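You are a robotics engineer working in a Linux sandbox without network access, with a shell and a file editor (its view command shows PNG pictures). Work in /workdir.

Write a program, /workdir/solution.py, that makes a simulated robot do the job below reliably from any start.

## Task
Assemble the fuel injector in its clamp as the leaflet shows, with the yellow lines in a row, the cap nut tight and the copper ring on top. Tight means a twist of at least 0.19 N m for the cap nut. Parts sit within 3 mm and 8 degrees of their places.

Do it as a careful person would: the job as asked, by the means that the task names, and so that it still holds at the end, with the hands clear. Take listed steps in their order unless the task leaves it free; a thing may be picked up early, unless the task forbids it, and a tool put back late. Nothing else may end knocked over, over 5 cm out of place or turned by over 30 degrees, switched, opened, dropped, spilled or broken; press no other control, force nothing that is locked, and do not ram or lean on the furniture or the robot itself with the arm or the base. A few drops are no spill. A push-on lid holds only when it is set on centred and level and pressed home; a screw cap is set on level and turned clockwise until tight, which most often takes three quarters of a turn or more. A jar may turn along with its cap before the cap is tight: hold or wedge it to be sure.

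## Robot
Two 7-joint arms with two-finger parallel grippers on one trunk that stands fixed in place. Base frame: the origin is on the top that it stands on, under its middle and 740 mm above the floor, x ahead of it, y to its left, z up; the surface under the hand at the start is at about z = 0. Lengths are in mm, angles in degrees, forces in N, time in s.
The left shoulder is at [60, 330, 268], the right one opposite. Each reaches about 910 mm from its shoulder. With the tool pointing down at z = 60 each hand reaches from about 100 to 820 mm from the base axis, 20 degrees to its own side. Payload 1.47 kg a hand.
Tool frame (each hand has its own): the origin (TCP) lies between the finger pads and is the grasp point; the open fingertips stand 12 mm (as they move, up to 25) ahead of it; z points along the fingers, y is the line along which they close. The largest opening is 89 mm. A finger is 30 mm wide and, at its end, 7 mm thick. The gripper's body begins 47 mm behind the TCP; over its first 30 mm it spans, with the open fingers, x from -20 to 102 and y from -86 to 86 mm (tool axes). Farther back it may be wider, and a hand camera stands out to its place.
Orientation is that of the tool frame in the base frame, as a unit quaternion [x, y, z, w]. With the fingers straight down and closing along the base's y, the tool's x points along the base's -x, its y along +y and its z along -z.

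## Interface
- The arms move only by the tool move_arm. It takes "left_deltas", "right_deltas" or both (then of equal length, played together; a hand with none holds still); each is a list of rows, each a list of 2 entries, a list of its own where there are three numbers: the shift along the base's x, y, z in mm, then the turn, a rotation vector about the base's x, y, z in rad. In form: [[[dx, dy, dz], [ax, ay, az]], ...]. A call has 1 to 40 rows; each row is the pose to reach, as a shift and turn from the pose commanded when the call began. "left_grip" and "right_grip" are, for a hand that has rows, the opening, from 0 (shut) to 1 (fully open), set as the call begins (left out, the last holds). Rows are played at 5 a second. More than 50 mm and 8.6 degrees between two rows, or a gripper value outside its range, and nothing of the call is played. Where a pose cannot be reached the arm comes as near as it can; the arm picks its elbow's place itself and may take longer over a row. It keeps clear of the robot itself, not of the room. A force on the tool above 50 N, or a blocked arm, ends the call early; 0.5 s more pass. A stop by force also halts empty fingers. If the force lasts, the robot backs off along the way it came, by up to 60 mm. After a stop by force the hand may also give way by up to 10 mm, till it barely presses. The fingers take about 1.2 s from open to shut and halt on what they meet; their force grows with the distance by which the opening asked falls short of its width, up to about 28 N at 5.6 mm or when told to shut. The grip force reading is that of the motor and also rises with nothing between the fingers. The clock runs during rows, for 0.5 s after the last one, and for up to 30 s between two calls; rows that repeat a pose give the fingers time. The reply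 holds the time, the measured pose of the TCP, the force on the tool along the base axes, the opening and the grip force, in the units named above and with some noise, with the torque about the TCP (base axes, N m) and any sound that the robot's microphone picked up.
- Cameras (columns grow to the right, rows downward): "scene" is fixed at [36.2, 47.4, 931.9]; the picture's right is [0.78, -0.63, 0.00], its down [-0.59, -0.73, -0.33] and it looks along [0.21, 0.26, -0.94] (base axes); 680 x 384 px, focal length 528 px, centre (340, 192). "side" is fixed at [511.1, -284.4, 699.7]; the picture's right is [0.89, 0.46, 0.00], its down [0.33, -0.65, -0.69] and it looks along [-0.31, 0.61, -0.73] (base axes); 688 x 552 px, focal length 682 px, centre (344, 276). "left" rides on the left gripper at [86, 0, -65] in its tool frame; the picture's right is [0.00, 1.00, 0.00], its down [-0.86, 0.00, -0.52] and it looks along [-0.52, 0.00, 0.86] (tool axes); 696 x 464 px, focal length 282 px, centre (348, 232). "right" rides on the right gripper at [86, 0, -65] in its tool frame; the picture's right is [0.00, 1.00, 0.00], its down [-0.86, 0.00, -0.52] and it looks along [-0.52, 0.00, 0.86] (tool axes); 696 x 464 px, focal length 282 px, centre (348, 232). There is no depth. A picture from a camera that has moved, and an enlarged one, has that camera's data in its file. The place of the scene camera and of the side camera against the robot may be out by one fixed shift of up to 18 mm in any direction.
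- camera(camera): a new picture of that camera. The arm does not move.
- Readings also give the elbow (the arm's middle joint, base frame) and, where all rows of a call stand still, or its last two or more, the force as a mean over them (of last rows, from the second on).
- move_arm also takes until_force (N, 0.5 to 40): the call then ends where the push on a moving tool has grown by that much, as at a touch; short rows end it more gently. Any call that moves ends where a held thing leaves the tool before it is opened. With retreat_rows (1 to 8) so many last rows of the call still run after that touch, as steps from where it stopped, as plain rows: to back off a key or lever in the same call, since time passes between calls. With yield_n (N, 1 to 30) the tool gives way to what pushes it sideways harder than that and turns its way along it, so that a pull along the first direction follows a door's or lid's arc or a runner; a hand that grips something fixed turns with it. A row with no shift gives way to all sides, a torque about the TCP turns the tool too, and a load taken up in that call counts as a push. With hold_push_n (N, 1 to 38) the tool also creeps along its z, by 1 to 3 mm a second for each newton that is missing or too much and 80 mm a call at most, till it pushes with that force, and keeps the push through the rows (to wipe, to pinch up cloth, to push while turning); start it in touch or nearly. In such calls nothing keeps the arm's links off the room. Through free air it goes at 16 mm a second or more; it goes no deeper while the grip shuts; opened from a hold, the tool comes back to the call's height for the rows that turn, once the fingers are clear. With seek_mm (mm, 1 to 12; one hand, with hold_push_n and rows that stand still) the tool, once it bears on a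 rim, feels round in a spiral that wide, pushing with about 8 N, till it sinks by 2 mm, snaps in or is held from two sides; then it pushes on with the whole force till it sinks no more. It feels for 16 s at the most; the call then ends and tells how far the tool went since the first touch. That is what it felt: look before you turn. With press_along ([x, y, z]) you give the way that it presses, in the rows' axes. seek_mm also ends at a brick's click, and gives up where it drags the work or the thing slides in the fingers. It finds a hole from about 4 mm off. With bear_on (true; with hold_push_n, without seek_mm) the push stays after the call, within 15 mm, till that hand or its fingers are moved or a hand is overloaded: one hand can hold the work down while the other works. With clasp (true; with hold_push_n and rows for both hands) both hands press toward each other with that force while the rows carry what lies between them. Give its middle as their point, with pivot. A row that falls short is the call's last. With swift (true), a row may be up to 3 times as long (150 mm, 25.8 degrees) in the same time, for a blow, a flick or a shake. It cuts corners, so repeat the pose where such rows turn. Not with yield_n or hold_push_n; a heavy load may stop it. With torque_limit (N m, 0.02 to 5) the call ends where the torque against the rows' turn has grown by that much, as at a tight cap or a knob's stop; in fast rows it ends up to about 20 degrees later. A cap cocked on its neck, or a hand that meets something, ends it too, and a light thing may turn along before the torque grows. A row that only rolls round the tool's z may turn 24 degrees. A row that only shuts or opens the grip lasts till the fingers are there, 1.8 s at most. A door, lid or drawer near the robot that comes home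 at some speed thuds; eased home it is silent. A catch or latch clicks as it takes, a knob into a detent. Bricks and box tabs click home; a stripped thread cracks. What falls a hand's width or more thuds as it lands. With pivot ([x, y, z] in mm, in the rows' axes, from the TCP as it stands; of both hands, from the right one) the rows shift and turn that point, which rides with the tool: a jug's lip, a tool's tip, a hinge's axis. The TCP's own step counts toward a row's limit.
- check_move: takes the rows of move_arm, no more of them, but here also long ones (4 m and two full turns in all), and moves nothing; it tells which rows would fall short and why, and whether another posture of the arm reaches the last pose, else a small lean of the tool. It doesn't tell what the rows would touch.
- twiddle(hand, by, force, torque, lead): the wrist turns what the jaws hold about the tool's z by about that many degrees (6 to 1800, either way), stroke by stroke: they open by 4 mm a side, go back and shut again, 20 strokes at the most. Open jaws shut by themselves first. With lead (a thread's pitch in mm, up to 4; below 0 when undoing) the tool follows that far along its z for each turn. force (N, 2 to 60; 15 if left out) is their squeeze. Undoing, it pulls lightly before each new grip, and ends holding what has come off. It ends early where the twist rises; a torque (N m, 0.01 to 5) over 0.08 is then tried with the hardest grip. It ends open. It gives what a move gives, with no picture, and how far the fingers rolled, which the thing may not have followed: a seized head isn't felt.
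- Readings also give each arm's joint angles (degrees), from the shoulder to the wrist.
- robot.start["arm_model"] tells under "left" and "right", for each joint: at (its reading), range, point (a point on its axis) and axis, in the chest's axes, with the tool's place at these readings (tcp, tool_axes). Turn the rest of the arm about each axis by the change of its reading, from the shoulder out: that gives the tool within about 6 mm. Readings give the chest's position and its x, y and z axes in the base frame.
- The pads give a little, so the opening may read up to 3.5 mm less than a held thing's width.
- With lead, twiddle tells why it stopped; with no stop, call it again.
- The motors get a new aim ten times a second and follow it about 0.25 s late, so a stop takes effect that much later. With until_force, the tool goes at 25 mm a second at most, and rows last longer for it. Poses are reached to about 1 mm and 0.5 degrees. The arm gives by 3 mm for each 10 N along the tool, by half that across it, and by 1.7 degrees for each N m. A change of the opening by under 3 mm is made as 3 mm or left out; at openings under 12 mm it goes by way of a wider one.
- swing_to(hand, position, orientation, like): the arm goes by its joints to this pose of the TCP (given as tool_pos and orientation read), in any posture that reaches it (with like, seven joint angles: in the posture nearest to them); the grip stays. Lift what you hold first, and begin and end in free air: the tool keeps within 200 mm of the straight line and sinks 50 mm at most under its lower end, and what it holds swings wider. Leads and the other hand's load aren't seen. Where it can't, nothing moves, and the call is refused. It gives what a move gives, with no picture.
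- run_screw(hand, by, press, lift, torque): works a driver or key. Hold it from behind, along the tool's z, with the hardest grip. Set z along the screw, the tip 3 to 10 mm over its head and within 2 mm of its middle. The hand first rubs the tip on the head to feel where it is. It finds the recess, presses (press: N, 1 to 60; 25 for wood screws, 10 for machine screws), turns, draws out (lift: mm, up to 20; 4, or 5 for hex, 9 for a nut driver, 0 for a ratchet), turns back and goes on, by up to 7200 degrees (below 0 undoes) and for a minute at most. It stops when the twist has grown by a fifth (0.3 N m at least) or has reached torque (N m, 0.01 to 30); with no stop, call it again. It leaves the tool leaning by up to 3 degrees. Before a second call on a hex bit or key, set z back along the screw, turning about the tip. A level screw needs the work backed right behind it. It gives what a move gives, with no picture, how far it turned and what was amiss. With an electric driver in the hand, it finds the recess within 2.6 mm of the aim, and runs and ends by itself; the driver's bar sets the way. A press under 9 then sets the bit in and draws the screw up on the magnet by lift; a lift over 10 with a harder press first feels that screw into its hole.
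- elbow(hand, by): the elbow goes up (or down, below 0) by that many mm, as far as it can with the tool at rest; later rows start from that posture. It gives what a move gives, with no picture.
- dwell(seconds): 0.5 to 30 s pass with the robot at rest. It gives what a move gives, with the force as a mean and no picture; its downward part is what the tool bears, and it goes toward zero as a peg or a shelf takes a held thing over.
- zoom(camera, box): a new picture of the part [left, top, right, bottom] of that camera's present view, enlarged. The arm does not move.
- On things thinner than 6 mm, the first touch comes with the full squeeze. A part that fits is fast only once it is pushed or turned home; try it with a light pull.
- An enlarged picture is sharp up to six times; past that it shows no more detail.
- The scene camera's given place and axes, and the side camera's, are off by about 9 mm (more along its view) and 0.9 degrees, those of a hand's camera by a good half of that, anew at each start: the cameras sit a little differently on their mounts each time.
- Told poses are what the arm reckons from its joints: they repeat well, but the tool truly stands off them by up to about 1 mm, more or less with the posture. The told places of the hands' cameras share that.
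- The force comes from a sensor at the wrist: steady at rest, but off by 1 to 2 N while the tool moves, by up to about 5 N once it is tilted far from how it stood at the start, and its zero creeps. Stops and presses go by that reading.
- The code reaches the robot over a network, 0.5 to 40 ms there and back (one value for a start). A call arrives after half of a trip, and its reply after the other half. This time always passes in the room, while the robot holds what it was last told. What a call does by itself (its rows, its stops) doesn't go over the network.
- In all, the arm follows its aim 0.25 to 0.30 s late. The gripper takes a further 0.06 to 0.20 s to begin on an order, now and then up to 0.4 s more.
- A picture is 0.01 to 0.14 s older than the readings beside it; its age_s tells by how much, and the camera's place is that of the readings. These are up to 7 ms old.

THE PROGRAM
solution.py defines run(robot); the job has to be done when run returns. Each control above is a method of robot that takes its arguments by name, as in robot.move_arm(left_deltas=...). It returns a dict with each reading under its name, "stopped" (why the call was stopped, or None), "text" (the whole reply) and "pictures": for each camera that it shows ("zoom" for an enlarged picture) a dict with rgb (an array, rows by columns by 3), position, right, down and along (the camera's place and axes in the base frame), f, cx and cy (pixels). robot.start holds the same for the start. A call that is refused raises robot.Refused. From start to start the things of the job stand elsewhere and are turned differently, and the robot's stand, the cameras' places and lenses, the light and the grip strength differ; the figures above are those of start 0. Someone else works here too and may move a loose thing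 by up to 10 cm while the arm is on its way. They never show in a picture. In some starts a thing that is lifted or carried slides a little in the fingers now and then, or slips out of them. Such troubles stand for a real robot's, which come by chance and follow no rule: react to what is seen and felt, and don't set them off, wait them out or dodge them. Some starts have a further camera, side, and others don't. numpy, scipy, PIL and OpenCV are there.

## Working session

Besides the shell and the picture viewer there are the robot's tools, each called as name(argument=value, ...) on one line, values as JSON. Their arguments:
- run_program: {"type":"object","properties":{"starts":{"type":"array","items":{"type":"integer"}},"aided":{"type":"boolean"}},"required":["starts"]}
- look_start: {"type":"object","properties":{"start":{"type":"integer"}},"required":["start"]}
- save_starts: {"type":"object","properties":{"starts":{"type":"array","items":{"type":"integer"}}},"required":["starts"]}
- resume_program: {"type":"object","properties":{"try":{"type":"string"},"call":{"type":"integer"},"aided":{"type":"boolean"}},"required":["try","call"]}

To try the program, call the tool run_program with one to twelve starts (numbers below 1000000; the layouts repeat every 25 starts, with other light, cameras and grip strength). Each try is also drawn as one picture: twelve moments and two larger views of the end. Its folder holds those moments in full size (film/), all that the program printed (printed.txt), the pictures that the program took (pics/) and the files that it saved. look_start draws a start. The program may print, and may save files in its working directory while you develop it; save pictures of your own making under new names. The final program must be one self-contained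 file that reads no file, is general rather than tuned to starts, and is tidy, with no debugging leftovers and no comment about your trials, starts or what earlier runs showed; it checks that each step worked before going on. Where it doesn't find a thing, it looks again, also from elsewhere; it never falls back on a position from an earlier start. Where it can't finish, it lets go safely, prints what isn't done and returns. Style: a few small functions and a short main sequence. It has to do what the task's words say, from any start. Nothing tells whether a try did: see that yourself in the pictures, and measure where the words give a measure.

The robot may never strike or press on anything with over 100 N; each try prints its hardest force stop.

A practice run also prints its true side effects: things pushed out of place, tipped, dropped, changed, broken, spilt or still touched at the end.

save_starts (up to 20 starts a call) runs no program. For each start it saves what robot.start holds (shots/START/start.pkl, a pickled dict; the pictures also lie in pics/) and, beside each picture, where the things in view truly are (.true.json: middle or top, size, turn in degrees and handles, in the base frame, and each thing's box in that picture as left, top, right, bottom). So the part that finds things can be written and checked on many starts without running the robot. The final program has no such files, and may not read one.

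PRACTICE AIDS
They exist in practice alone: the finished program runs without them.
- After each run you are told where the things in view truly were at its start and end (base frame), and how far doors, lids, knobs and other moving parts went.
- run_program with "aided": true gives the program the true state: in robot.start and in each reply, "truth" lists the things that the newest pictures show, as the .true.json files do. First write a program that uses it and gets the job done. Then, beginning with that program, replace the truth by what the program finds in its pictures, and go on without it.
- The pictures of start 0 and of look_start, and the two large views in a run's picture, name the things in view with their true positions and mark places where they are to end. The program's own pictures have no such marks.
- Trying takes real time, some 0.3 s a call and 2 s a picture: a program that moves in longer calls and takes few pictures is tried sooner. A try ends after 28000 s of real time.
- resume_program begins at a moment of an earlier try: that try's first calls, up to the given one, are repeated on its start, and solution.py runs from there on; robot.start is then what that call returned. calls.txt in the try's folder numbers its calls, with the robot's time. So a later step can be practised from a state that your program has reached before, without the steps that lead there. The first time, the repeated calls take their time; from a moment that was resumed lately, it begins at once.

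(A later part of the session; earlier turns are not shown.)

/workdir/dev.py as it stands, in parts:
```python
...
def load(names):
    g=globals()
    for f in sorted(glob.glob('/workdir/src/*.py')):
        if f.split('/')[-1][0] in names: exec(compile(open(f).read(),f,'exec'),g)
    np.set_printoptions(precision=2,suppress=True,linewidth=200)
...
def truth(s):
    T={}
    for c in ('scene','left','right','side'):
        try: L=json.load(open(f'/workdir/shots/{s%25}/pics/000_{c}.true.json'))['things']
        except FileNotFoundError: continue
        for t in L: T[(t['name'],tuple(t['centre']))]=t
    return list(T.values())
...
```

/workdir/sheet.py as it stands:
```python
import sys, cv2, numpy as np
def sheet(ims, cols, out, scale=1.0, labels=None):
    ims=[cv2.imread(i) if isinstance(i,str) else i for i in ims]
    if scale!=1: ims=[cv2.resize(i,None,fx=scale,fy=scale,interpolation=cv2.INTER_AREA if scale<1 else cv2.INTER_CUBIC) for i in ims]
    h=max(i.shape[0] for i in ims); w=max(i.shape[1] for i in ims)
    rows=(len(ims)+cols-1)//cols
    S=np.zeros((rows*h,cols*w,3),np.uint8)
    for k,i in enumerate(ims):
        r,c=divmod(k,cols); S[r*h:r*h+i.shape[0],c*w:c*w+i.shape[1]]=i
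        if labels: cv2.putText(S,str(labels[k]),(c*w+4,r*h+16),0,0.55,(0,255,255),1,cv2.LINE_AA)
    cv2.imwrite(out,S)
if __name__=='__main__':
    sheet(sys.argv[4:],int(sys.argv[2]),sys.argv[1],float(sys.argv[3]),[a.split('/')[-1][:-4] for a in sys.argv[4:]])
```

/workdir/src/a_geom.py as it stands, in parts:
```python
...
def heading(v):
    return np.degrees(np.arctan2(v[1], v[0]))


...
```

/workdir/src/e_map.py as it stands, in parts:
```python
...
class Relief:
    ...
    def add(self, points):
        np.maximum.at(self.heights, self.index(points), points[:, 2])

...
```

```bash
cd /workdir && cat src/c_see.py src/e_map.py
```

```text
class Shape:
    """A turned part: its profile of (radius, height) corners, from the foot round the outside to the
    top. Circles (x, y, z, radius, facing) and the corners of a flat outline add further edges."""

    def __init__(self, profile, circles=(), corners=()):
        self.profile = np.array(profile, float)
        self.radius, self.height = self.profile.max(0)
        sides = np.diff(self.profile, axis=0)
        normals = unit(sides[:, ::-1] * [1, -1])
        rims = []
        for (r, z), before, after in zip(self.profile[1:-1], normals, normals[1:]):
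            if before[0] * after[1] - before[1] * after[0] > 0.3:
                rims.append(self.circle(0, 0, z, r, before, after))
        rims += [self.circle(*circle, circle[-1]) for circle in circles]
        for a, b in zip(corners, np.roll(corners, 1, 0)):
            rims.append(np.broadcast_arrays(np.linspace(a, b, 20)[1:-1], unit(b - a), EZ, EZ))
        self.rim = np.concatenate(rims, axis=1)
        self.limb = np.array([(*(start + side * t), side[0] / side[1])
                              for start, side in zip(self.profile, sides) if side[1] > max(2, 2 * abs(side[0]))
                              for t in np.linspace(0.15, 0.85, int(np.clip(side[1] / 1.5, 3, 14)))]).reshape(-1, 3)
        box = lattice(*[(-self.radius, self.radius, 1.3)] * 2, (0, self.height, 1.3))
        self.solid, self.middle = box[self.depth(box) >= 0], self.height / 2 * EZ
        self.flip = frame(2 * self.middle, turn(EX, 180))
        self.lying = frame(self.radius * EZ, turn(EY, 90)) @ frame(-self.middle)
        self.reversible = np.allclose(self.profile[:, 0], self.profile[::-1, 0])
        self.core = np.array([turn(EZ, 137 * i) @ [0.6 * self.depth(z * EZ), 0, z]
                              for i, z in enumerate(np.linspace(0.2, 0.8, 16) * self.height)])

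    @staticmethod
    def circle(x, y, z, r, *faces):
        a = np.linspace(0, 2 * np.pi, int(12 + 1.5 * r), endpoint=False)
        out = np.stack([np.cos(a), np.sin(a), 0 * a], 1)
        return np.array([[x, y, z] + r * out, np.cross(EZ, out), *(nr * out + nz * EZ for nr, nz in faces)])

    def above(self, z):
        """The shape without its edges below that height."""
        shape = copy(self)
        shape.rim, shape.limb = self.rim[:, self.rim[0, :, 2] > z], self.limb[self.limb[:, 1] > z]
        return shape

    def edges(self, eye):
        """Points on the edges seen from each eye (part axes), their directions and whether they show."""
        points, along, face_a, face_b = self.rim
        sight = eye[:, None] - points
        shows = np.maximum((sight * face_a).sum(-1), (sight * face_b).sum(-1)) > 0
        points, along = (np.broadcast_to(a, sight.shape) for a in (points, along))
        r, z, slope = self.limb.T[..., None]
        level = eye[:, None] * [1, 1, 0]
        sine = r / np.maximum(np.linalg.norm(level, axis=-1, keepdims=True), 1e-6)
        for side in (1, -1):
            out = unit(level) * sine + side * np.cross(EZ, unit(level)) * np.sqrt(np.clip(1 - sine ** 2, 0, 1))
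            points = np.concatenate([points, r * out + z * EZ], 1)
            along = np.concatenate([along, EZ + slope * out], 1)
            shows = np.concatenate([shows, sine[..., 0] < 0.7], 1)
        return points, along, shows

    def depth(self, points):
        """How far the points lie within the part's side."""
        return np.interp(points[..., 2] * 0.999, *self.profile.T[::-1], 0, 0) - np.linalg.norm(points[..., :2], axis=-1)

    def hides(self, points, eye):
        """Which of the points the part itself hides from the eye."""
        return (self.depth(points[:, None] + unit(eye - points)[:, None] * np.arange(1, 50, 1.5)[:, None]) > 0.3).any(1)


class View:
    """A picture of a hand camera. All views of that camera share mount, its error on the hand, and
    table, the colour in which it sees the table."""

    def __init__(self, picture, mount, table):
        self.rgb = picture["rgb"].astype(np.float32)
        self.told = frame(picture["position"], np.array([picture[k] for k in ("right", "down", "along")]).T)
        self.lens = np.array([[picture["f"], 0, picture["cx"]], [0, picture["f"], picture["cy"]], [0, 0, 1]])
        self.mount, self.table, self.blurs = mount, table, {}
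        self.tone = cv2.GaussianBlur(np.sqrt(self.rgb + 4), (0, 0), 0.8)
        gx, gy = (cv2.Sobel(self.tone, -1, *d) / 8 for d in ((1, 0), (0, 1)))
        doubled = np.dstack([(gx * gx - gy * gy).sum(-1), 2 * (gx * gy).sum(-1)])
        strength = np.linalg.norm(doubled, axis=-1, keepdims=True)
        self.grain = doubled / (strength + 4 * np.median(strength) + 0.02)
        red, green, blue = np.moveaxis(2 * np.log(self.tone), -1, 0)
        self.colour = np.dstack([red - green, blue - green, green])

    @property
    def pose(self):
        return self.told @ nudged(np.eye(4), self.mount)

    def matrix(self, pose=np.eye(4)):
        return self.lens @ (np.linalg.inv(self.pose) @ pose)[:3]

    def project(self, points, pose=np.eye(4)):
        m = self.matrix(pose)
        q = points @ m[:, :3].T + m[:, 3]
        return q[..., :2] / np.maximum(q[..., 2:], 1) - 0.5

    def scale(self, point):
        """Pixels per mm at that point."""
        return self.lens[0, 0] / max(1.0, (point - self.pose[:3, 3]) @ self.pose[:3, 2])

    def tinted(self, tint):
        """The pixels whose colour differs from the table's by about that tint."""
        return np.float32(np.linalg.norm(self.colour[..., :2] - self.table[:2] - tint, axis=-1) < 0.15)

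    @cached_property
    def bare(self):
        return self.tinted(0) * (self.colour[..., 2] > self.table[2] - 0.8)

    def blurred(self, sigma):
        """The directions of the edges, spread over about sigma pixels; even texture cancels out."""
        sigma = round(2 * float(np.clip(sigma, 0.5, 12))) / 2
        if sigma not in self.blurs:
            near, wide = (cv2.GaussianBlur(self.grain, (0, 0), s) for s in (sigma, 2 * sigma + 3))
            self.blurs[sigma] = (near - 0.8 * wide) * np.hypot(1, sigma / 1.8)
        return self.blurs[sigma]

    def outline(self, shape, pose, shifts=np.zeros((1, 3))):
        """The shape's edges at the pose, moved by each of the shifts: points, pixels, normals, weights."""
        shifts = shifts @ pose[:3, :3]
        eye = carry(np.linalg.inv(pose), self.pose[:3, 3])
        points, along, shows = shape.edges(eye - shifts)
        points = points + shifts[:, None]
        pixels = self.project(points, pose)
        step = self.project(points + along, pose) - pixels
        return points, pixels, unit(step)[..., ::-1] * [1, -1], shows


def sample(image, pixels):
    """The image's values at the pixels (rows x columns x 2), zero outside it."""
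    return cv2.remap(image, np.ascontiguousarray(pixels, np.float32), None, cv2.INTER_LINEAR)


def agreement(grain, normals):
    """Near 1 where the grain is that of a clear edge with this normal, near -1 across it."""
    nx, ny = np.moveaxis(normals, -1, 0)
    return grain[..., 0] * (nx * nx - ny * ny) + grain[..., 1] * 2 * nx * ny


def likeness(shape, pose, shifts, views, blur):
    """For each shift of the pose: how well the edges in the best views follow the shape, less how much
    bare table shows through it."""
    scores, gaps = [], []
    for view in views:
        _, pixels, normals, shows = view.outline(shape, pose, shifts)
        grain = sample(view.blurred(blur * view.lens[0, 0] / (view.pose[2, 3] - pose[2, 3] - shifts[0, 2])), pixels)
        scores.append((agreement(grain, normals) * shows).sum(1) / np.maximum(shows.sum(1), 1))
        gaps.append(sample(view.bare, view.project(carry(pose, shape.core) + shifts[:, None])).mean(1))
    return np.sort(scores, axis=0)[-3:].mean(0) - 0.3 * (shape.radius > 5) * np.sort(gaps, axis=0)[-3:].mean(0)


def search(shape, poses, shifts, views, blur, count=1):
    """The best few (score, pose) among the poses moved by each of the shifts, well apart from each other."""
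    scores = np.array([np.concatenate([likeness(shape, pose, shifts[i:i + 2000], views, blur)
                                       for i in range(0, len(shifts), 2000)] + [[]]) for pose in poses])
    found = []
    while len(found) < count and (scores > -1).any():
        i, j = np.unravel_index(scores.argmax(), scores.shape)
        found.append((scores[i, j], frame(shifts[j]) @ poses[i]))
        scores[:, np.linalg.norm(shifts - shifts[j], axis=1) < 15] = -1
    return found


def settle(shape, pose, views, span, yaws=(0,)):
    """The best pose within span mm of the given one, on its level, turned by one of the yaws."""
    shifts = lattice((-span, span, span / 8), (-span, span, span / 8), (0, 0, 1))
    return search(shape, [nudged(pose, [0, 0, 0, 0, 0, yaw]) for yaw in yaws], shifts, views, span / 14)[0][1]


def match_edges(view, shape, pose, reach):
    """Pairs the shape's edge points with the picture's edges within reach (mm) of them."""
    points, pixels, normals, shows = (a[0] for a in view.outline(shape, pose))
    shows = shows & ~shape.hides(points, carry(np.linalg.inv(pose), view.pose[:3, 3]))
    shows &= (pixels > 2).all(1) & (pixels < np.array(view.rgb.shape[1::-1]) - 3).all(1)
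    scale = view.scale(pose[:3, 3])
    span = max(2.5, reach * scale)
    offsets = np.arange(-np.ceil(span) - 2, np.ceil(span) + 2.1, 0.5)
    line = sample(view.tone, pixels[:, None] + offsets[:, None] * normals[:, None])
    slope = np.linalg.norm(ndimage.gaussian_filter1d(line, 1.5, axis=1, order=1), axis=-1) * 2
    peak = (slope[:, 1:-1] >= slope[:, :-2]) & (slope[:, 1:-1] >= slope[:, 2:])
    best = (peak * np.sqrt(slope[:, 1:-1]) * np.exp(-(offsets[1:-1] / span) ** 2)).argmax(1) + 1
    a, b, c = (slope[np.arange(len(best)), best + i] for i in (-1, 0, 1))
    offset = offsets[best] + 0.25 * (a - c) / np.minimum(a - 2 * b + c, -1e-6)
    pixels = pixels + offset[:, None] * normals
    weight = np.clip(3 * agreement(sample(view.blurred(1.5), pixels[None])[0], normals) - 0.2, 0, 1)
    return points[shows], pixels[shows], normals[shows] / scale, (weight * (np.abs(offset) < span + 1))[shows]


def softened(errors, scale):
    """Errors far beyond the scale count for little."""
    return np.sign(errors) * scale * np.sqrt(np.log1p((errors / scale) ** 2))


def fit(shape, pose, views, free, reaches=(2, 1, 0.6, 0.4), with_mount=False):
    """Moves the pose along the free steps till the shape's edges lie on those in the views; with_mount
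    also moves the camera's mount. Gives the pose and the share of the edges that was found."""
    free, mount = np.array(free, float), views[0].mount
    for reach in reaches:
        pairs = [match_edges(view, shape, pose, reach) for view in views]
        weights = np.concatenate([p[3] for p in pairs])
        if weights.sum() < 6:
            return pose, 0.0

        def misses(x):
            if with_mount:
                mount[:] = x[len(free):]
            moved = nudged(pose, x[:len(free)] @ free)
            return np.concatenate([((view.project(points, moved) - pixels) * normals).sum(1)
                                   for view, (points, pixels, normals, _) in zip(views, pairs)])

        start = np.r_[np.zeros(len(free)), mount if with_mount else []]
        trust = np.r_[np.full(len(free), 0.01), MOUNT_TRUST][:len(start)]
        x = least_squares(lambda x: np.r_[softened(misses(x) * weights, reach / 4), trust * x], start, max_nfev=12).x
        errors, pose = misses(x), nudged(pose, x[:len(free)] @ free)
    return pose, float(np.mean(weights * (np.abs(errors) < 0.7 * reaches[-1])))


def calibrate(shape, pose, views):
    """Finds the camera's mount and the pose of a shape whose height is known; gives what fit gives."""
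    mount, position = views[0].mount, pose[:3, 3]
    middles = [view.project(settle(shape, pose, [view], 14, range(0, 360, 12))[:3, 3]) for view in views]

    def misses(x):
        mount[:] = x[2:]
        errors = [(view.project(position + [*x[:2], 0]) - middle) / view.scale(position)
                  for view, middle in zip(views, middles)]
        return np.r_[softened(np.ravel(errors), 3) * 3, MOUNT_TRUST * mount]

    x = least_squares(misses, np.zeros(8)).x
    pose = settle(shape, frame(position + [*x[:2], 0]), views, 3, range(0, 360, 6))
    return fit(shape, pose, views, SLIDES_AND_YAW, with_mount=True)
@cache
def hand_points(width):
    """Points that fill the gripper, its camera and the wrist (tool axes), at that opening."""
    half = width / 2
    blocks = [(-15, 15, half, half + 7, -14, FINGERTIP, 6), (-9, 9, half + 7, half + 15, -35, 17, 8),
              (-15, 15, half + 7, half + 52, -70, -35, 12), (-22, 30, 0, 52, -100, -47, 14),
              (-57, -35, 0, 25, -120, -78, 14), (30, 108, 0, 14, -100, -55, 14), (-40, 40, 0, 45, -290, -100, 40)]
    points = np.concatenate([lattice((x0, x1, step), (y0, y1, step), (z0, z1, step))
                             for x0, x1, y0, y1, z0, z1, step in blocks])
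    return np.concatenate([points, points * [1, -1, 1]])


class Relief:
    """The heights of what stands on the table."""
    CELL, CORNER, CELLS = 2.0, np.array([-300.0, -450.0]), (600, 720)
    PLACES = np.moveaxis(np.indices(CELLS), 0, -1) * CELL + CORNER

    def __init__(self, heights=0):
        self.heights, self.grown = np.full(self.CELLS, heights, np.float32), {}

    def index(self, points):
        cells = np.rint((points[:, :2] - self.CORNER) / self.CELL).astype(int)
        return tuple(np.clip(cells, 0, np.subtract(self.CELLS, 1)).T)

    @classmethod
    def laid_flat(cls, view, image, z):
        """The view's image as it falls on the cells at height z."""
        cell = np.array([[0, cls.CELL, cls.CORNER[0]], [cls.CELL, 0, cls.CORNER[1]], [0, 0, z], [0, 0, 1]])
        ahead = (np.dstack([cls.PLACES, np.full(cls.CELLS, z)]) - view.pose[:3, 3]) @ view.pose[:3, 2] > 0
        return ahead * cv2.warpPerspective(image, view.matrix() @ cell, cls.CELLS[::-1],
                                           flags=cv2.INTER_NEAREST | cv2.WARP_INVERSE_MAP)

    @classmethod
    def carved(cls, views):
        """Free space is wherever some view sees the bare table through it."""
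        masks = [cv2.morphologyEx(view.bare, cv2.MORPH_OPEN, np.ones((5, 5))) for view in views]
        solid, heights = np.ones(cls.CELLS, bool), np.zeros(cls.CELLS, np.float32)
        for z in range(4, 100, 8):
            for view, mask in zip(views, masks):
                solid &= cls.laid_flat(view, mask, z) == 0
            heights[solid] = z + 4
        heights += solid * np.minimum(1.4 * cls.CELL * ndimage.distance_transform_edt(solid), 170)
        bare = ndimage.minimum_filter(heights == 0, 15).astype(np.uint8)
        off_table = ndimage.distance_transform_edt(cv2.fillConvexPoly(bare, cv2.convexHull(cv2.findNonZero(bare)), 1) == 0)
        heights[(off_table * cls.CELL > 50) & (cls.PLACES[..., 1] > 650)] = 1000
        return cls(heights)

    def stand(self, pose, blocks):
        """Adds blocks with rounded corners, given in the pose's axes."""
        places = (self.PLACES - pose[:2, 3]) @ pose[:2, :2]
        for x, y, half_x, half_y, radius, top in blocks:
            covered = (np.maximum(np.abs(places - [x, y]) - [half_x, half_y], 0) ** 2).sum(-1) <= radius ** 2
            np.maximum(self.heights, top * covered, out=self.heights)

    def add(self, points):
        np.maximum.at(self.heights, self.index(points), points[:, 2])

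    def widened(self, margin):
        if margin not in self.grown:
            size = 2 * round(margin / self.CELL) + 1
            self.grown[margin] = cv2.dilate(self.heights, cv2.getStructuringElement(cv2.MORPH_ELLIPSE, (size, size)))
        return self.grown[margin]

    def rise(self, points, margin):
        """How far the points must go up to clear all that is within the margin."""
        return float((self.widened(margin)[self.index(points)] - points[:, 2]).max())


def table_colour(views):
    """The colour that most of the views' greener pixels have."""
    colours = np.concatenate([view.colour[:300:4, ::4].reshape(-1, 3) for view in views])
    colours = colours[colours[:, 2] > np.log(44)]
    greenness = -colours[:, :2].sum(1)
    return np.median(colours[greenness > np.percentile(greenness, 60)], 0)
```

```bash
cd /workdir && cat src/g_site.py; cat lg ev par dev.py sh.py; ls runs | tail -20
```

```text
SURVEY = (95, 230), (62, 260), (30, 300), (-5, 300), (-40, 300), (-75, 280), (-45, 450)


def turned_to_line(pose, views):
    """The nozzle's pose, turned so that its x axis points at the yellow line on its collar."""
    angles = np.arange(360)
    points = np.array([turn(EZ, angle) @ [r, 0, 18.4] for angle in angles for r in (11, 13, 15)])
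    yellow = shown = 0
    for view in views:
        shows = ~NOZZLE.shape.hides(points, carry(np.linalg.inv(pose), view.pose[:3, 3]))
        blue = sample(view.colour[..., 1], view.project(points, pose)[None])[0] - view.table[1]
        yellow += (shows * np.clip(-3 * blue, 0, 1)).reshape(360, 3).sum(1)
        shown += shows.reshape(360, 3).sum(1)
    yellow = ndimage.gaussian_filter1d(yellow / np.maximum(shown, 1), 8, mode="wrap")
    if yellow.max() < 0.3:
        raise Trouble("its yellow line was not seen")
    return pose @ frame(0, turn(EZ, yellow.argmax()))


def turned_to_hexagon(pose, views):
    """The lying cap nut's pose, with its z axis toward the end that has the grooves and the hexagon."""
    shifts = np.outer(np.arange(-2, 2.1, 0.4), pose[:3, 2])
    return search(NUT_GROOVES, [pose, pose @ NUT.shape.flip], shifts, views, 0.3)[0][1]


class Bench:
    """The working hand and what it has seen of the table."""

    def __init__(self, hand):
        self.hand, self.body, self.mounted = hand, None, []

    def seat(self, part):
        return self.body @ frame(part.seat)

    def survey(self, aside=0, astray=None):
        """Looks over the whole table and finds what stands on it; a part that is astray may be anywhere."""
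        self.views = []
        for bearing, radius in SURVEY:
            self.hand.swing(self.hand.around(bearing - aside, radius, 330, 0, 20))
            self.views.append(self.hand.look())
        self.hand.table[:] = table_colour(self.views)
        self.relief = self.hull = Relief.carved(self.views)
        if self.body is None:
            self.find_body()
        keep("survey", self.views)  #DEV
        self.find_fixtures()
        self.take_stock(astray)

    def cells(self, least, most, z):
        """Places at height z in the work area that lie between least and most mm inside something."""
        depth = ndimage.distance_transform_edt(self.hull.heights > 0) * Relief.CELL
        x, y = np.moveaxis(Relief.PLACES, -1, 0)
        chosen = (depth >= least) & (depth <= most) & (x > -50) & (x < 680) & (y > -280) & (y < 820)
        places = Relief.PLACES[::2, ::2][chosen[::2, ::2]]
        return np.c_[places, np.full(len(places), z)]

    def find_body(self):
        """Finds the injector body and, on its top face, the error of the camera's mount."""
        for _, pose in search(BODY, [np.eye(4)], self.cells(25, 70, BODY_TOP), self.views, 2, 3):
            top = pose[:3, 3]
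            views = self.inspect(top, 90, 90, 3)
            bearing, radius = self.hand.polar(pose)[:2]
            for aside in (1, -1):
                self.travel(self.hand.around(bearing + aside * 4000 / radius, max(radius, 190), 250, 40 * aside))
                views.append(self.hand.look(top, 90))
            pose, share = calibrate(BODY, pose, views)
            keep("body", views); say("body", pose[:3, 3], heading(pose[:3, 0]), share, self.hand.mount)  #DEV
            if share > 0.55:
                self.body = pose
                return
            self.hand.mount[:] = 0
        raise Trouble("the injector body was not found")

    def find_outline(self, shape, yaws, cells, blur, ways=(0,)):
        poses = [fit(shape, settle(shape, pose, self.views, 3 * blur, np.add.outer(ways, range(-3, 4)).flat),
                     self.views, SLIDES_AND_YAW, (4, 2))[0]
                 for _, pose in search(shape, [frame(0, turn(EZ, yaw)) for yaw in yaws], cells, self.views, blur, 4)]
        return max(poses, key=lambda pose: likeness(shape, pose, np.zeros((1, 3)), self.views, 0.5))

    def find_fixtures(self):
        cells = self.cells(1, 6, 0)
        leaflet = self.find_outline(LEAFLET, range(-30, 31, 4), cells[cells[:, 0] > self.body[0, 3]], 5)
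        self.holder = self.find_outline(HOLDER, range(0, 180, 5), self.cells(44, 62, 0), 3, (0, 180))
        self.fixtures = Relief()
        for pose, blocks in ((self.body, CLAMP_BLOCKS), (self.holder, HOLDER_BLOCKS), (leaflet, LEAFLET_BLOCKS),
                             (frame(self.hand.shoulder), ARM_BLOCKS)):
            self.fixtures.stand(pose, blocks)

    def chart(self, without=None):
        """The relief of the fixtures, of the parts and of whatever else the survey showed."""
        relief = Relief(np.maximum(self.fixtures.heights, self.unknown))
        for part, pose in self.places.items():
            if part is not without:
                relief.add(carry(pose, part.shape.solid))
        return relief

    def take_stock(self, astray):
        """Notes where each part seems to be; the most distinct ones claim their places first."""
        self.places, self.guesses, self.unknown = {part: self.seat(part) for part in self.mounted}, {}, 0
        for part in (*PINS, NEEDLE, RING, SPRING, SLEEVE, NUT, NOZZLE, DISC, THRUST):
            if part not in self.mounted:
                self.guesses[part] = [self.holder @ frame(part.slot)] if part.slot else []
                if not part.slot or part is astray:
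                    self.guesses[part] += self.guess(part)
                if self.guesses[part]:
                    self.places[part] = self.guesses[part][0]
        self.unknown = self.hull.heights * (self.chart().widened(20) == 0)
        self.relief = self.chart()

    def guess(self, part):
        """Poses at which the survey shows something of the part's colour and shape, the best first."""
        shape, patch = part.shape, (int(part.shape.radius) | 1,) * 2
        ground = self.chart().widened(0.7 * shape.radius)
        stride = 1 + (shape.radius > 10)
        near = (ground <= 16) & (np.linalg.norm(Relief.PLACES - self.body[:2, 3], axis=-1) < 450)
        cells = np.dstack([Relief.PLACES, ground])[::stride, ::stride]
        solid, votes = near[::stride, ::stride], 0
        for view in self.views:
            pixels = view.project(cells + (part.perch + min(shape.height, 2 * shape.radius, 18) - 1) * EZ)
            solid &= sample(cv2.blur(view.bare, patch), pixels) < 0.6
            votes += sample(cv2.blur(view.tinted(part.colour), patch), pixels) > 0.25
        on_table = ndimage.minimum_filter(self.hull.heights * (self.fixtures.heights == 0), 25) == 0
        cells = cells[solid & (votes >= 2) & on_table[::stride, ::stride]]
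        ways, blur = part.attitudes(10 if part.slot else 20), max(0.7, shape.radius / 12)
        found = search(shape, sum(ways, []), cells[cells[:, 2] == 0], self.views, blur, 3)
        found += [(score - 0.1, pose) for score, pose in search(shape, ways[0], cells[cells[:, 2] > 0], self.views, blur, 3)]
        self.scores = sorted((round(f[0], 2) for f in found), reverse=True); SC[part] = self.scores  #DEV
        return [pose for _, pose in sorted(found, key=lambda item: -item[0])[:3]]

    def showing(self, part, pose):
        """As much of the part's shape as shows where it rests."""
        return part.shape.above(13) if part.slot and pose[2, 2] > 0.5 else part.shape

    def measure(self, part, guess, views):
        """The part's pose near the guess, whichever way it rests, and the share of its edges that the views show."""
        shape, middle = self.showing(part, guess), carry(guess, part.shape.middle)
        if shape is part.shape:
            ways, span, level = part.attitudes(10), 8, self.fixtures.heights[self.fixtures.index(middle[None])][0]
        else:
            ways, span, level = [[np.eye(4)]], 5, part.slot[2]
        shifts = lattice(*[(-span, span, span / 8)] * 2, (0, 0, 1)) + [*middle[:2], level]
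        fits = []
        for poses in ways:
            rough = search(shape, poses, shifts, views, 0.6)[0][1]
            pose, share = fit(shape, rough, views, SHIFTS_AND_YAW if poses[1:] else SHIFTS, (1.2, 0.7, 0.4, 0.4))
            sunk = rough[2, 3] - pose[2, 3]
            fits.append((share + likeness(shape, pose, np.zeros((1, 3)), views, 0.6)[0], raised(pose, sunk), share))
        self.fits = [round(f[2], 2) for f in fits]  #DEV
        return max(fits, key=lambda item: item[0])[1:]

    def locate(self, part):
        """Looks closely at the places where the part may be, till it is found."""
        loose = {other: pose for other, pose in self.places.items() if other is not part and other not in self.mounted}
        mistaken = [pose for other, pose in loose.items() if {part, other} == {DISC, NOZZLE}]
        for guess in self.guesses[part] + mistaken:
            views = self.inspect(carry(guess, part.shape.middle), 60 + part.shape.height / 2)
            pose, share = self.measure(part, guess, views)
            keep(part.name, views); say("locate", part.name, carry(pose, part.shape.middle), pose[2, 2], self.fits, true(part.name))  #DEV
            if share > part.sure:
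                if part is NOZZLE and pose[2, 2] > 0.5:
                    pose = turned_to_line(pose, views)
                self.places[part] = turned_to_hexagon(pose, views) if part is NUT and abs(pose[2, 2]) < 0.5 else pose
                for other in loose:
                    if np.linalg.norm(loose[other][:2, 3] - pose[:2, 3]) < 8:
                        del self.places[other]
                self.relief = self.chart()
                return
        raise Trouble("it was not found")

    def route(self, start, goal, points):
        """Poses that lead round the arm's base from above the start to above the goal, clear of everything.
        A load stays low for most of the way."""
        a, b = self.hand.polar(start), self.hand.polar(goal)
        count = int(np.abs((b - a) / [3, 20, 40, 7, 7, 7]).max()) + 2
        late = [1, 1, 3 if len(self.hand.load) else 1, 1, 1, 1]
        poses = [self.hand.around(*(a + (b - a) * t ** np.array(late))) for t in np.linspace(0, 1, count)]
        heights = np.array([p[2, 3] + max(0, self.relief.rise(carry(p, points), 14) + 15) for p in poses])
        heights = ndimage.maximum_filter1d(np.minimum(heights, 400), 3)
        heights = np.minimum(np.maximum.accumulate(heights), np.maximum.accumulate(heights[::-1])[::-1])
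        return [raised(p, z - p[2, 3]) for p, z in zip(poses, heights)]

    def travel(self, goal):
        if not self.hand.move(*self.route(self.hand.aim, goal, self.hand.points()), goal):
            raise Trouble("the arm did not get there")

    def withdraw(self):
        """Takes the empty hand straight up till it has room to open, and opens it."""
        rise = self.relief.rise(carry(self.hand.aim, np.r_[hand_points(0), hand_points(89)]), 14)
        self.hand.move(raised(self.hand.aim, np.clip(rise + 15, 1, 200)), pace=12)
        self.hand.grip(89)

    def lookouts(self, point, height, count):
        """Tool poses, well apart in spin, from which the camera has a clear view of the point."""
        bearing, radius = self.hand.polar(frame(point))[:2]
        points, costs = self.hand.points(), {}
        for spin in range(-135, 136, 15):
            pose = self.hand.around(bearing, max(radius, 175), point[2] + height, spin)
            rise = max(0, self.relief.rise(carry(pose, points), 14) + 15)
            pose = raised(pose, rise)
            sight = point + np.outer(np.arange(40, 150, 4), unit(carry(pose, CAMERA[:3, 3]) - point))
            x, y, z = carry(np.linalg.inv(pose @ CAMERA), point)
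            hidden = self.relief.rise(sight, 8) > 0 or y / z > 0.4
            costs[spin] = (rise + 300 * hidden + 50 * self.hand.cramped(pose, points) + abs(abs(spin) - 45) / 3, pose)
        chosen = []
        for spin in sorted(costs, key=lambda spin: costs[spin][0]):
            if len(chosen) < count and all(abs(spin - other) > 150 / count for other in chosen):
                chosen.append(spin)
        return [costs[spin][1] for spin in sorted(chosen, reverse=bool(self.hand.polar(self.hand.aim)[3] > 0))]

    def inspect(self, point, width, height=115, count=2):
        views = []
        for pose in self.lookouts(point, height, count):
            self.travel(pose)
            views.append(self.hand.look(point, width))
        return views
#!/bin/bash
d=${2:+$(ls -d /workdir/runs/*_start$2 | tail -1)}; d=${d:-$(ls -d /workdir/runs/* | tail -1)}
cat $d/log.txt | sed 's/np.float..//g; s/\.0\([],)]\)/\1/g' | tr -d "(),'" | tr -s " " | cut -c1-${1:-200}
#!/bin/bash
for s in "$@"; do echo "== $s: $(./lg 50 $s | awk '/peck/{n++} /^ set/{printf "%d ",n; n=0} /^real/{print $0}')"; ./lg 150 $s | grep "SLID\|TROUBLE\|RELAID\|STOP\|SOUND\|${X:-@@}" | grep -v "twist at the wrist rose"; done
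#!/bin/bash
export OMP_NUM_THREADS=1 OPENBLAS_NUM_THREADS=1
f=$1; shift; a=(); b=(); i=0; for s in "$@"; do if ((i++%2)); then a+=($s); else b+=($s); fi; done
python $f ${a[@]} > o1.txt 2>&1 & python $f ${b[@]} > o2.txt 2>&1; wait; cat o1.txt o2.txt | sed 's/np.float..//g' | tr -s ' ' | tr -d '()'
import glob, pickle, json, sys, time
def load(names):
    g=globals()
    for f in sorted(glob.glob('/workdir/src/*.py')):
        if f.split('/')[-1][0] in names: exec(compile(open(f).read(),f,'exec'),g)
    np.set_printoptions(precision=2,suppress=True,linewidth=200)
from sheet import sheet
def truth(s):
    T={}
    for c in ('scene','left','right','side'):
        try: L=json.load(open(f'/workdir/shots/{s%25}/pics/000_{c}.true.json'))['things']
        except FileNotFoundError: continue
        for t in L: T[(t['name'],tuple(t['centre']))]=t
    return list(T.values())
def draw(view,items,gamma=0.75):
    im=np.ascontiguousarray(((view.rgb/255)**gamma*255).astype(np.uint8)[...,::-1])
    for shape,pose in items:
        _,px,n,sh=view.outline(shape,pose)
        for u in px[0][sh[0]]:
            if abs(u).max()<3000: cv2.circle(im,(int(u[0]*16),int(u[1]*16)),14,(0,0,255),-1,cv2.LINE_AA,4)
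    return im
def kept(path,mount=None):
    d=pickle.load(open(path,'rb')); m=d['mount'].copy() if mount is None else mount
    for v in d['views']: v['rgb']=cv2.imdecode(v['jpg'],1)
    tb=d['table'] if 'table' in d else TABLE
    d['views']=[View(v,m,tb) for v in d['views']]
    if 'survey' in path: tb[:]=table_colour(d['views'])
    return d
import numpy; TABLE=numpy.zeros(3); SC={}
def say(*a): pass
def keep(*a,**k): pass
def true(n): pass
def datasets(pat='runs/02[456]_*'):
    for d in sorted(glob.glob(pat),key=lambda d:int(d.split('start')[1])):
        s=int(d.split('start')[1]); m=pickle.load(open(sorted(glob.glob(d+'/k*body.pkl'))[-1],'rb'))['mount']
        L=open(d+'/log.txt').read().split('body [')[1].replace(']',' ').split(); B=frame([float(x) for x in L[:3]],turn(EZ,float(L[3])))
        yield s,d,m,B
def true_pose(t):
    h={'spacer sleeve':13,'spring':31,'cap nut':60}.get(t['name'],t['size'][2])
    A=turn(EZ,t['yaw']-90)@(turn(EY,90) if t['tilt']>45 else np.eye(3))
    return frame(np.array(t['centre'])-A[:,2]*h/2,A)
import dev; dev.load('abcdefgh'); from dev import *
d=sorted(glob.glob(f'runs/{sys.argv[1]}*'))[-1]; ims=[]; L=[]
for f in sorted(glob.glob(d+'/k*.pkl')):
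    if any(t in f.split('/')[-1] for t in sys.argv[2].split(',')):
        for v in kept(f)['views']: ims.append(draw(v,[],0.7)[:,116:580]); L.append(f.split('/')[-1][:-4])
sheet(ims,int(sys.argv[3]),'v/a.png',float(sys.argv[4]),L)
026_start40
026_start41
026_start42
026_start43
026_start44
026_start45
026_start46
026_start47
026_start48
026_start49
027_start42
028_start42
029_start42
030_start42
031_start41
031_start42
032_start26
032_start28
032_start30
032_start33
```

```bash
cd /workdir && ./lg 150 26 | tail -75
```

```text
 press 8 [0.1 0.4 0. ] [ 1.5 0.5 24.8] T266 316 105 t2 y-111
 pinch T266 316 105 t2 y-112
 pinch T266 316 105 t1 y-112
 touch [-0.2 -0.1 -1.2] [-0.3 0 0.9]
 excess -0.1
 set T266 316 105 t1 y-112 195
locate dowel pin [293.7 529.5 19.2] 1.0 [0.66] T294 530 19 t0 y-87;266 316 105 t1 y-112
 hover 0.69 [ 0.2 -0.1] [ 40.5 307.3 43.7 4.5 -0. 0. ] [ 3. -0. 0.] 0.61
 gripped 4.8 [ 0.2 -0. 0. 0. -0.4 -0. ] [0 0.1 -0.1] 206
 entry [263.3 339.5 120. ] T264 340 120 t0 y-125;266 316 105 t1 y-112 210
 peck [0.5 0.6 0.1] T264 340 112 t1 y-125;266 316 105 t1 y-112
 SLID 220 dowel pin [ 0.9 -0.5 -2.1] tilt 0 z 127.4
 press 9 [-0.3 0. -0.5] [ 0.3 -0.5 18.2] T264 340 105 t1 y-124;266 316 105 t1 y-112
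 touch [-0.2 -0.3 -0.9] [-0.3 -0.1 0.9]
 excess 0.2
 set T264 340 105 t0 y-124;266 316 105 t1 y-112 236
locate stop disc [211.6 506.4 6. ] 1.0 [0.93] T212 507 6 t0 y14
 hover 0.92 [ 0.3 -0. ] [ 49.3 232.6 27. 24.2 -0. 0. ] [-23.8 -0. 0. ] 1.17
 gripped 34.9 [-0.3 -0. 0.2 0. 0.3 -0. ] [-0.3 0 0] 250
 entry [268.4 327.8 131.5] T269 328 131 t0 y-84 253
 peck [ 0.3 0.3 -0.2] T269 329 106 t0 y-84
 set T269 329 106 t0 y-84 263
locate nozzle needle [290.5 579.7 30.9] 1.0 [0.62] T291 580 31 t0 y-87
 hover 0.72 [ 0.1 -0.6] [ 47.3 339.9 52.6 -2.3 -0. 0. ] [ 6.2 -0. 0. ] 0.62
 gripped 8.0 [ 0.1 0. -0.2 -0. 0.1 -0. ] [0.1 0.1 -0.1] 274
 entry [268.2 328.1 152.1] T269 328 152 t0 y-126 279
 peck [ 0.1 -0.1 -0.4] T269 328 127 t0 y-126
 set T269 328 127 t0 y-126 289
locate nozzle [362.3 339.3 30. ] 1.0 [0.71 0.1 0.14 0.15 0.08] T363 339 30 t0 y133
 hover 0.74 [ 0.2 -0.4] [ 0.5 308.5 47. -47.5 -0. 0. ] [93.7 -0. 0. ] 9.43
 gripped 17.6 [ 0. 0. 0. -0. -0.1 -0. ] [0.2 0.5 0.1] 300
 entry [268.7 327.9 155.2] T269 328 155 t0 y-84 304
 peck [ 0.2 -0. 0.3] T269 328 143 t0 y-84
 set T269 328 142 t0 y-84 314
locate cap nut [182.7 363.6 21.8] 0.0 [0.11 0.36 0.18 0.46 0.12] T183 364 22 t90 y23
 check [ 17. 133. 45. -85. 9. -15.] row 25: the arm would meet the robots body; short by 72.0 
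 check [ 17. 133. 45. 95. -9. 15.] row 4: the arm would meet the robots body; short by 4.0 mm
 check [ 21. 131. 40. 91. -27. 15.] row 5: the arm would meet the robots body; short by 8.0 mm
 check [ 17. 133. 45. -85. 9. -15.] row 25: the arm would meet the robots body; short by 72.0 
 check [ 19. 133. 44. -86. 36. -15.] row 10: joint 2 4 at its end 1 is at the shoulder; short
 check [ 19. 133. 44. 94. -36. 15.] row 7: the arm would meet the robots body; short by 6.0 mm
 check [ 19. 132. 43. 93. -18. 15.] row 4: the arm would meet the robots body; short by 11.0 m
 check [ 21. 132. 44. -89. 27. -15.] row 11: joint 2 4 at its end 1 is at the shoulder; short
 check [ 15. 134. 46. 98. -18. 15.] row 5: the arm would meet the robots body; short by 11.0 m
TROUBLE cap nut the fingers cannot get at it [ 16.3 175.2 136.7 75. -0.1 -0.1] 89.0 T183 364 22 t90 y23 327
locate cap nut [182.4 363.5 21.8] 0.0 [0.1 0.36 0.22 0.45 0.11] T183 364 22 t90 y23
 check [ 17. 133. 45. -85. 9. -15.] row 25: the arm would meet the robots body; short by 74.0 
 check [ 17. 133. 45. 95. -9. 15.] row 4: the arm would meet the robots body; short by 8.0 mm
 check [ 21. 131. 40. 91. -27. 15.] row 5: the arm would meet the robots body; short by 8.0 mm
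 check [ 21. 132. 44. -89. 27. -15.] row 11: joint 2 4 at its end 1 is at the shoulder; short
 check [ 17. 133. 45. -85. 9. -15.] row 25: the arm would meet the robots body; short by 74.0 
 check [ 19. 132. 44. -87. 36. -15.] row 10: joint 2 4 at its end 1 is at the shoulder; short
 check [ 19. 132. 44. 93. -36. 15.] row 7: the arm would meet the robots body; short by 6.0 mm
 check [ 19. 132. 43. 93. -18. 15.] row 4: the arm would meet the robots body; short by 11.0 m
TROUBLE cap nut the fingers cannot get at it [ 16.1 174.1 137.1 75. -0.2 0.1] 89.0 T183 364 22 t90 y23 358
locate cap nut [182.8 363.5 21.8] 0.0 [0.11 0.38 0.2 0.45 0.11] T183 364 22 t90 y23
 check [ 18. 133. 45. 95. -9. 15.] row 20: the arm would meet the robots body; short by 3.0 m
 check [ 21. 131. 40. 91. -27. 15.] row 21: the arm would meet the robots body; short by 2.0 m
 check [ 21. 132. 44. -89. 27. -15.] row 6: the arm would meet the robots body; short by 7.0 mm
 check [ 19. 132. 43. 93. -18. 15.] row 21: the arm would meet the robots body; short by 3.0 m
 check [ 23. 131. 40. -91. 36. -15.] row 6: the arm would meet the robots body; short by 12.0 m
 check [ 23. 131. 40. 89. -36. 15.] row 21: the arm would meet the robots body; short by 3.0 m
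 check [ 15. 134. 46. 98. -18. 15.] row 21: the arm would meet the robots body; short by 1.0 m
TROUBLE cap nut the fingers cannot get at it [ 16. 174.6 136.9 -44.9 -0.4 0. ] 89.0 T183 364 22 t90 y23 388
locate cap nut [182.6 363.5 21.8] 0.0 [0.09 0.37 0.2 0.48 0.13] T183 364 22 t90 y23
 check [ 17. 133. 45. -85. 9. -15.] row 25: the arm would meet the robots body; short by 71.0 
 check [ 17. 133. 45. 95. -9. 15.] row 4: the arm would meet the robots body; short by 5.0 mm
 check [ 21. 131. 40. 91. -27. 15.] row 5: the arm would meet the robots body; short by 6.0 mm
 check [ 21. 132. 44. -89. 27. -15.] row 11: joint 2 4 at its end 1 is at the shoulder; short
 check [ 17. 133. 45. -85. 9. -15.] row 25: the arm would meet the robots body; short by 71.0 
 check [ 19. 132. 44. -86. 36. -15.] row 10: joint 2 4 at its end 1 is at the shoulder; short
 check [ 19. 132. 44. 94. -36. 15.] row 7: the arm would meet the robots body; short by 4.0 mm
 check [ 19. 132. 43. 93. -18. 15.] row 4: the arm would meet the robots body; short by 8.0 mm
 check [ 15. 134. 46. 98. -18. 15.] row 5: the arm would meet the robots body; short by 8.0 mm
TROUBLE cap nut the fingers cannot get at it [ 16. 176.3 137.2 75.4 0. 0.3] 89.0 T183 364 22 t90 y23 420
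```

```bash
cd /workdir && ./lg 150 30 | tail -32; echo; ./lg 150 28 | tail -12; ls runs/032_start26 | head -20; ls runs/032_start26/film
```

```text
 hover 0.93 [-0. 0.1] [ 87.5 366.7 29.5 2.5 -0. 0. ] [ 1.7 -0. 0. ] 0.6
 gripped 15.7 [-0.3 -0. 0.6 0. 0.2 0. ] [0.1 0.1 0] 42
 entry [173.1 403.4 111.8] T173 403 112 t0 y-141 47
 peck [ 0.1 0.5 -0.2] T173 403 103 t0 y-141
 set T173 404 51 t0 y-163 57
locate spring [ 57.1 435.7 15.5] 1.0 [0.73 0.23 0.23 0.28] T57 435 16 t0 y147
 hover 0.6 [ 0. -0.1] [ 91.5 109.2 44.4 -1.5 -18. 0. ] [ 1.6 -18. 0. ] 19.39
 gripped 16.0 [-0.1 -0. 0.4 -0. -0.1 -0. ] [0.1 -0.1 0.3] 69
 entry [172.8 403.3 120.1] T172 403 120 t0 y92 74
 peck [0. 0.3 0. ] T173 403 101 t0 y92
 set T173 402 73 t0 y99 84
locate thrust piece [219.1 59.3 9.5] -1.0 [0.19 0.17 0.16 0.16 0.18] T258 457 10 t0 y166
locate thrust piece [257.9 456.9 9.5] 1.0 [0.75 0.19 0.17 0.26 0.28] T258 457 10 t0 y166
 hover 0.73 [-0.2 -0.1] [ 32.7 235.1 36.5 12.3 -0. 0. ] [ 1.7 -0. 0. ] 4.68
 gripped 15.7 [-0.2 -0. -0.1 -0. 0. -0. ] [-0.2 -0.1 0.3] 103
 entry [173.5 403.2 114.1] T174 403 114 t0 y156 107
 peck [-0.2 0.3 0.4] T173 404 100 t0 y156
 touch [-0.5 0. -0.7] [-0.1 -0.1 0.7]
 set T173 403 90 t0 y161 122
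locate dowel pin [171.5 551.2 19.2] 1.0 [0.68] T177 601 19 t0 y-97;171 551 19 t0 y-97
 hover 0.83 [-0. -0.1] [ 63.2 251.8 45.7 -3.2 -9. 0. ] [-23.7 -9. 0. ] 14.39
 gripped 4.8 [-0.3 -0. -0.6 0. -0.4 0. ] [-0.2 0 0.2] 136
 entry [170.2 391.3 120.1] T177 601 19 t0 y-97;170 391 120 t1 y-152 142
 peck [0.1 0. 0.2] T177 601 19 t0 y-97;169 391 112 t0 y-152
 SLID 151 dowel pin [-0.8 0.1 -3.9] tilt 1 z 130.2
 press 8 [-0.7 0.1 -0.4] [ 0.6 1.3 18.7] T177 601 19 t0 y-97;169 391 107 t1 y-151
 touch [ 0.1 -0.2 1.5] [-0.1 0.2 0.4]
 excess 2.2
 press 23 [0.6 0.1 2.3] [-0.5 0.1 6. ] T177 601 19 t0 y-97;169 391 107 t2 y-152
 pinch T177 601 19 t0 y-97;169 391 107 t1 y-152
 pinch T177 601 19 t0 y-97;170 391 107 t2 y-152
TROUBLE dowel pin the arm did not get there [ 30.2 127.5 163.4 54. -9.9 -0. ] 0.0 T177 601 19 t0 y-97;170 391 107 t2 y-152 206

 peck [-0.3 -0.3 14.4] T208 394 115 t1 y61
 peck [-0.9 0. 15.1] T207 395 116 t1 y61
 peck [-0.1 -0.9 14.8] T208 393 116 t1 y61
 peck [ 0.9 1. 14.8] T209 396 116 t0 y60
 peck [-0.4 -0.2 14.9] T207 394 116 t0 y61
 peck [ 0.1 -1.1 14.6] T208 393 115 t0 y60
 peck [ 0. 1.5 14.9] T208 396 116 t0 y60
 peck [-1. -0.3 14.6] T207 394 116 t1 y60
 peck [ 1.5 -0.2 14.6] T209 395 116 t1 y60
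 peck [-1.4 0.2 14.4] T206 395 116 t1 y60
 peck [ 0.9 -1.2 -0.4] T209 394 100 t1 y60
TROUBLE spring the arm did not get there [ 28.1 163.6 212. -76.3 68.3 0. ] 88.8 T208 394 73 t0 y29 100
calls.txt
film
film.png
k001_body.pkl
k002_survey.pkl
k003_spacer-sleeve.pkl
k004_hover.pkl
k005_held.pkl
k006_set.pkl
k007_spring.pkl
k008_hover.pkl
k009_held.pkl
k010_set.pkl
k011_thrust-piece.pkl
k012_hover.pkl
k013_held.pkl
k014_set.pkl
k015_dowel-pin.pkl
k016_hover.pkl
k017_held.pkl
00_0s.png
01_26s.png
02_83s.png
03_111s.png
04_143s.png
05_182s.png
06_217s.png
07_270s.png
08_340s.png
09_424s.png
10_538s.png
11_655s.png
```

```bash
cd /workdir && cat > e20.py <<'E'
import dev; dev.load('abcdefgh'); from dev import *
for s in range(25):
    st=pickle.load(open(f'shots/{s}/start.pkl','rb')); T=truth(s)
    sh=np.add(st['arm_model']['left']['point'][0],st['chest position']); sr=np.add(st['arm_model']['right']['point'][0],st['chest position'])
    o=[]
    for t in T:
        c=np.array(t['centre']); r=np.hypot(*(c-sh)[:2]); R=np.hypot(*(c-sr)[:2])
        if t['name'] in('injector body',) or 'clamp' in t['name'] or r<190: o.append('%s b%d r%d R%d'%(t['name'][-6:],heading(c-sh),r,R))
    print(s,sh.round(), '; '.join(o))
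E
python e20.py; cat kin.py; cat e17.py
```

```text
0 [ 60. 330. 268.] nozzle b-55 r122 R564
1 [ 60. 330. 268.]  piece b-45 r170 R552; ap nut b15 r127 R704
2 [ 60. 330. 268.] spring b17 r180 R734
3 [ 60. 330. 268.] sleeve b52 r164 R797; nozzle b112 r94 R748
4 [ 60. 330. 268.] 
5 [ 60. 330. 268.] spring b91 r104 R764; nozzle b-28 r108 R616
6 [ 60. 330. 268.] nozzle b-15 r119 R639
7 [ 60. 330. 268.] p disc b-36 r128 R593; r ring b-72 r112 R553
8 [ 60. 330. 268.] ap nut b-26 r114 R617
9 [ 60. 330. 268.]  piece b0 r179 R682
10 [ 60. 330. 268.] el pin b79 r159 R817; r ring b-74 r141 R525
11 [ 60. 330. 268.]  piece b-13 r129 R642
12 [ 60. 330. 268.]  piece b-51 r169 R537; el pin b7 r134 R691; el pin b-11 r149 R645; needle b28 r137 R736; holder b8 r161 R703
13 [ 60. 330. 268.] nozzle b0 r129 R674
14 [ 60. 330. 268.] p disc b-5 r149 R663
15 [ 60. 330. 268.] p disc b2 r155 R685; nozzle b-29 r182 R590
16 [ 60. 330. 268.] 
17 [ 60. 330. 268.]  piece b6 r166 R698
18 [ 60. 330. 268.] el pin b50 r174 R802; nozzle b10 r137 R698; ap nut b-32 r155 R590
19 [ 60. 330. 268.] ap nut b25 r122 R720
20 [ 60. 330. 268.]  piece b14 r155 R714; p disc b-13 r152 R642
21 [ 60. 330. 268.] spring b-24 r128 R619; p disc b-66 r187 R493
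22 [ 60. 330. 268.] spring b41 r155 R771; ap nut b-24 r144 R614
23 [ 60. 330. 268.] el pin b31 r167 R760; ap nut b-22 r148 R618
24 [ 60. 330. 268.] p disc b-16 r104 R638; nozzle b39 r131 R750; ap nut b-57 r140 R547
class Chain:
    def __init__(s, start, hand):
        m = start['arm_model'][hand]; c = np.array(start['chest position'])
        s.at = np.radians(m['at']); s.lim = np.radians(m['range'])
        s.point = np.array(m['point']) + c; s.axis = np.array(m['axis']); s.axis /= np.linalg.norm(s.axis, axis=1)[:, None]
        s.tcp = np.array(m['tcp']) + c; s.axes = np.array(m['tool_axes']).T
    def fk(s, q):
        R, t = np.eye(3), np.zeros(3); P, A = [], []
        for p, a, Rj in zip(s.point, s.axis, Rot.from_rotvec(s.axis * (q - s.at)[:, None]).as_matrix()):
            P.append(R @ p + t); A.append(R @ a)
            t = t + R @ (p - Rj @ p); R = R @ Rj
        return R @ s.tcp + t, R @ s.axes, np.array(P), np.array(A)
    def ik(s, p, R, q, rest=None):
        q = q.copy()
        for i in range(100):
            t, Rt, P, A = s.fk(q)
            e = np.r_[(p - t) / 200, Rot.from_matrix(R @ Rt.T).as_rotvec()]
            J = np.vstack([np.cross(A, t - P).T / 200, A.T])
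            Ji = J.T @ np.linalg.inv(J @ J.T + 1e-4 * np.eye(6))
            pull = np.zeros(7); pull[2] = -q[2]
            dq = Ji @ e + (np.eye(7) - Ji @ J) @ pull * (0.5 if i < 60 else 0)
            q = np.clip(q + dq * min(1, .3 / (np.abs(dq).max() + 1e-9)), s.lim[:, 0] + .03, s.lim[:, 1] - .03)
            if np.abs(dq).max() < 1e-3: break
        return q, np.linalg.norm(e) < 0.005
import dev; dev.load('abcdefgh'); from dev import *
class R: start=pickle.load(open('shots/0/start.pkl','rb'))
def bench(s):
    S=pickle.load(open(f'v/site{s%25}.pkl','rb')); R.start=pickle.load(open(f'shots/{s%25}/start.pkl','rb'))
    b=Bench(Hand(R,'left')); b.body=S['body']; b.fixtures=Relief(S['fixtures']); b.unknown=S['unknown']; b.places=dict(zip(PARTS,S['places']))
    if s%25==0:
        for p in (DISC,NOZZLE): b.places[p]=true_pose(S['T'][p.name][0])
        b.unknown=0
    return b
if __name__=='__main__':
  for s in map(int,sys.argv[1:]):
    b=bench(s); o=[]; t0=time.time()
    for part in PARTS:
        for k in range(2):
            b.relief=b.chart(); goals=seat_goals(b,part); g=next(grasps(b,part,goals),None); re=g is None
            if s==0: o.append('%.1f'%(goals[0][1][2,3]-100.4))
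            if re: g=next(grasps(b,part,table_goals(b,part)),None)
            if not g: o.append(part.name[-6:]+' NONE r%d'%b.hand.polar(b.places[part])[1]); break
            if re or k or g.cost>(34 if part is NUT else 26): o.append('%s%s %d r%d %d/%d/%d>%d/%d'%('RELAY '*re,part.name[-6:],g.cost,b.hand.polar(g.pick)[1],*np.rint(b.hand.polar(g.pick)[3:]),*np.rint(b.hand.polar(g.place)[3:5])))
            if not re: break
            b.places[part]=g.place@g.held
        b.places[part]=b.seat(part)
    print(s,'R%d'%b.hand.polar(b.body)[1],' | '.join(o),'t%d'%(time.time()-t0),flush=True)
```

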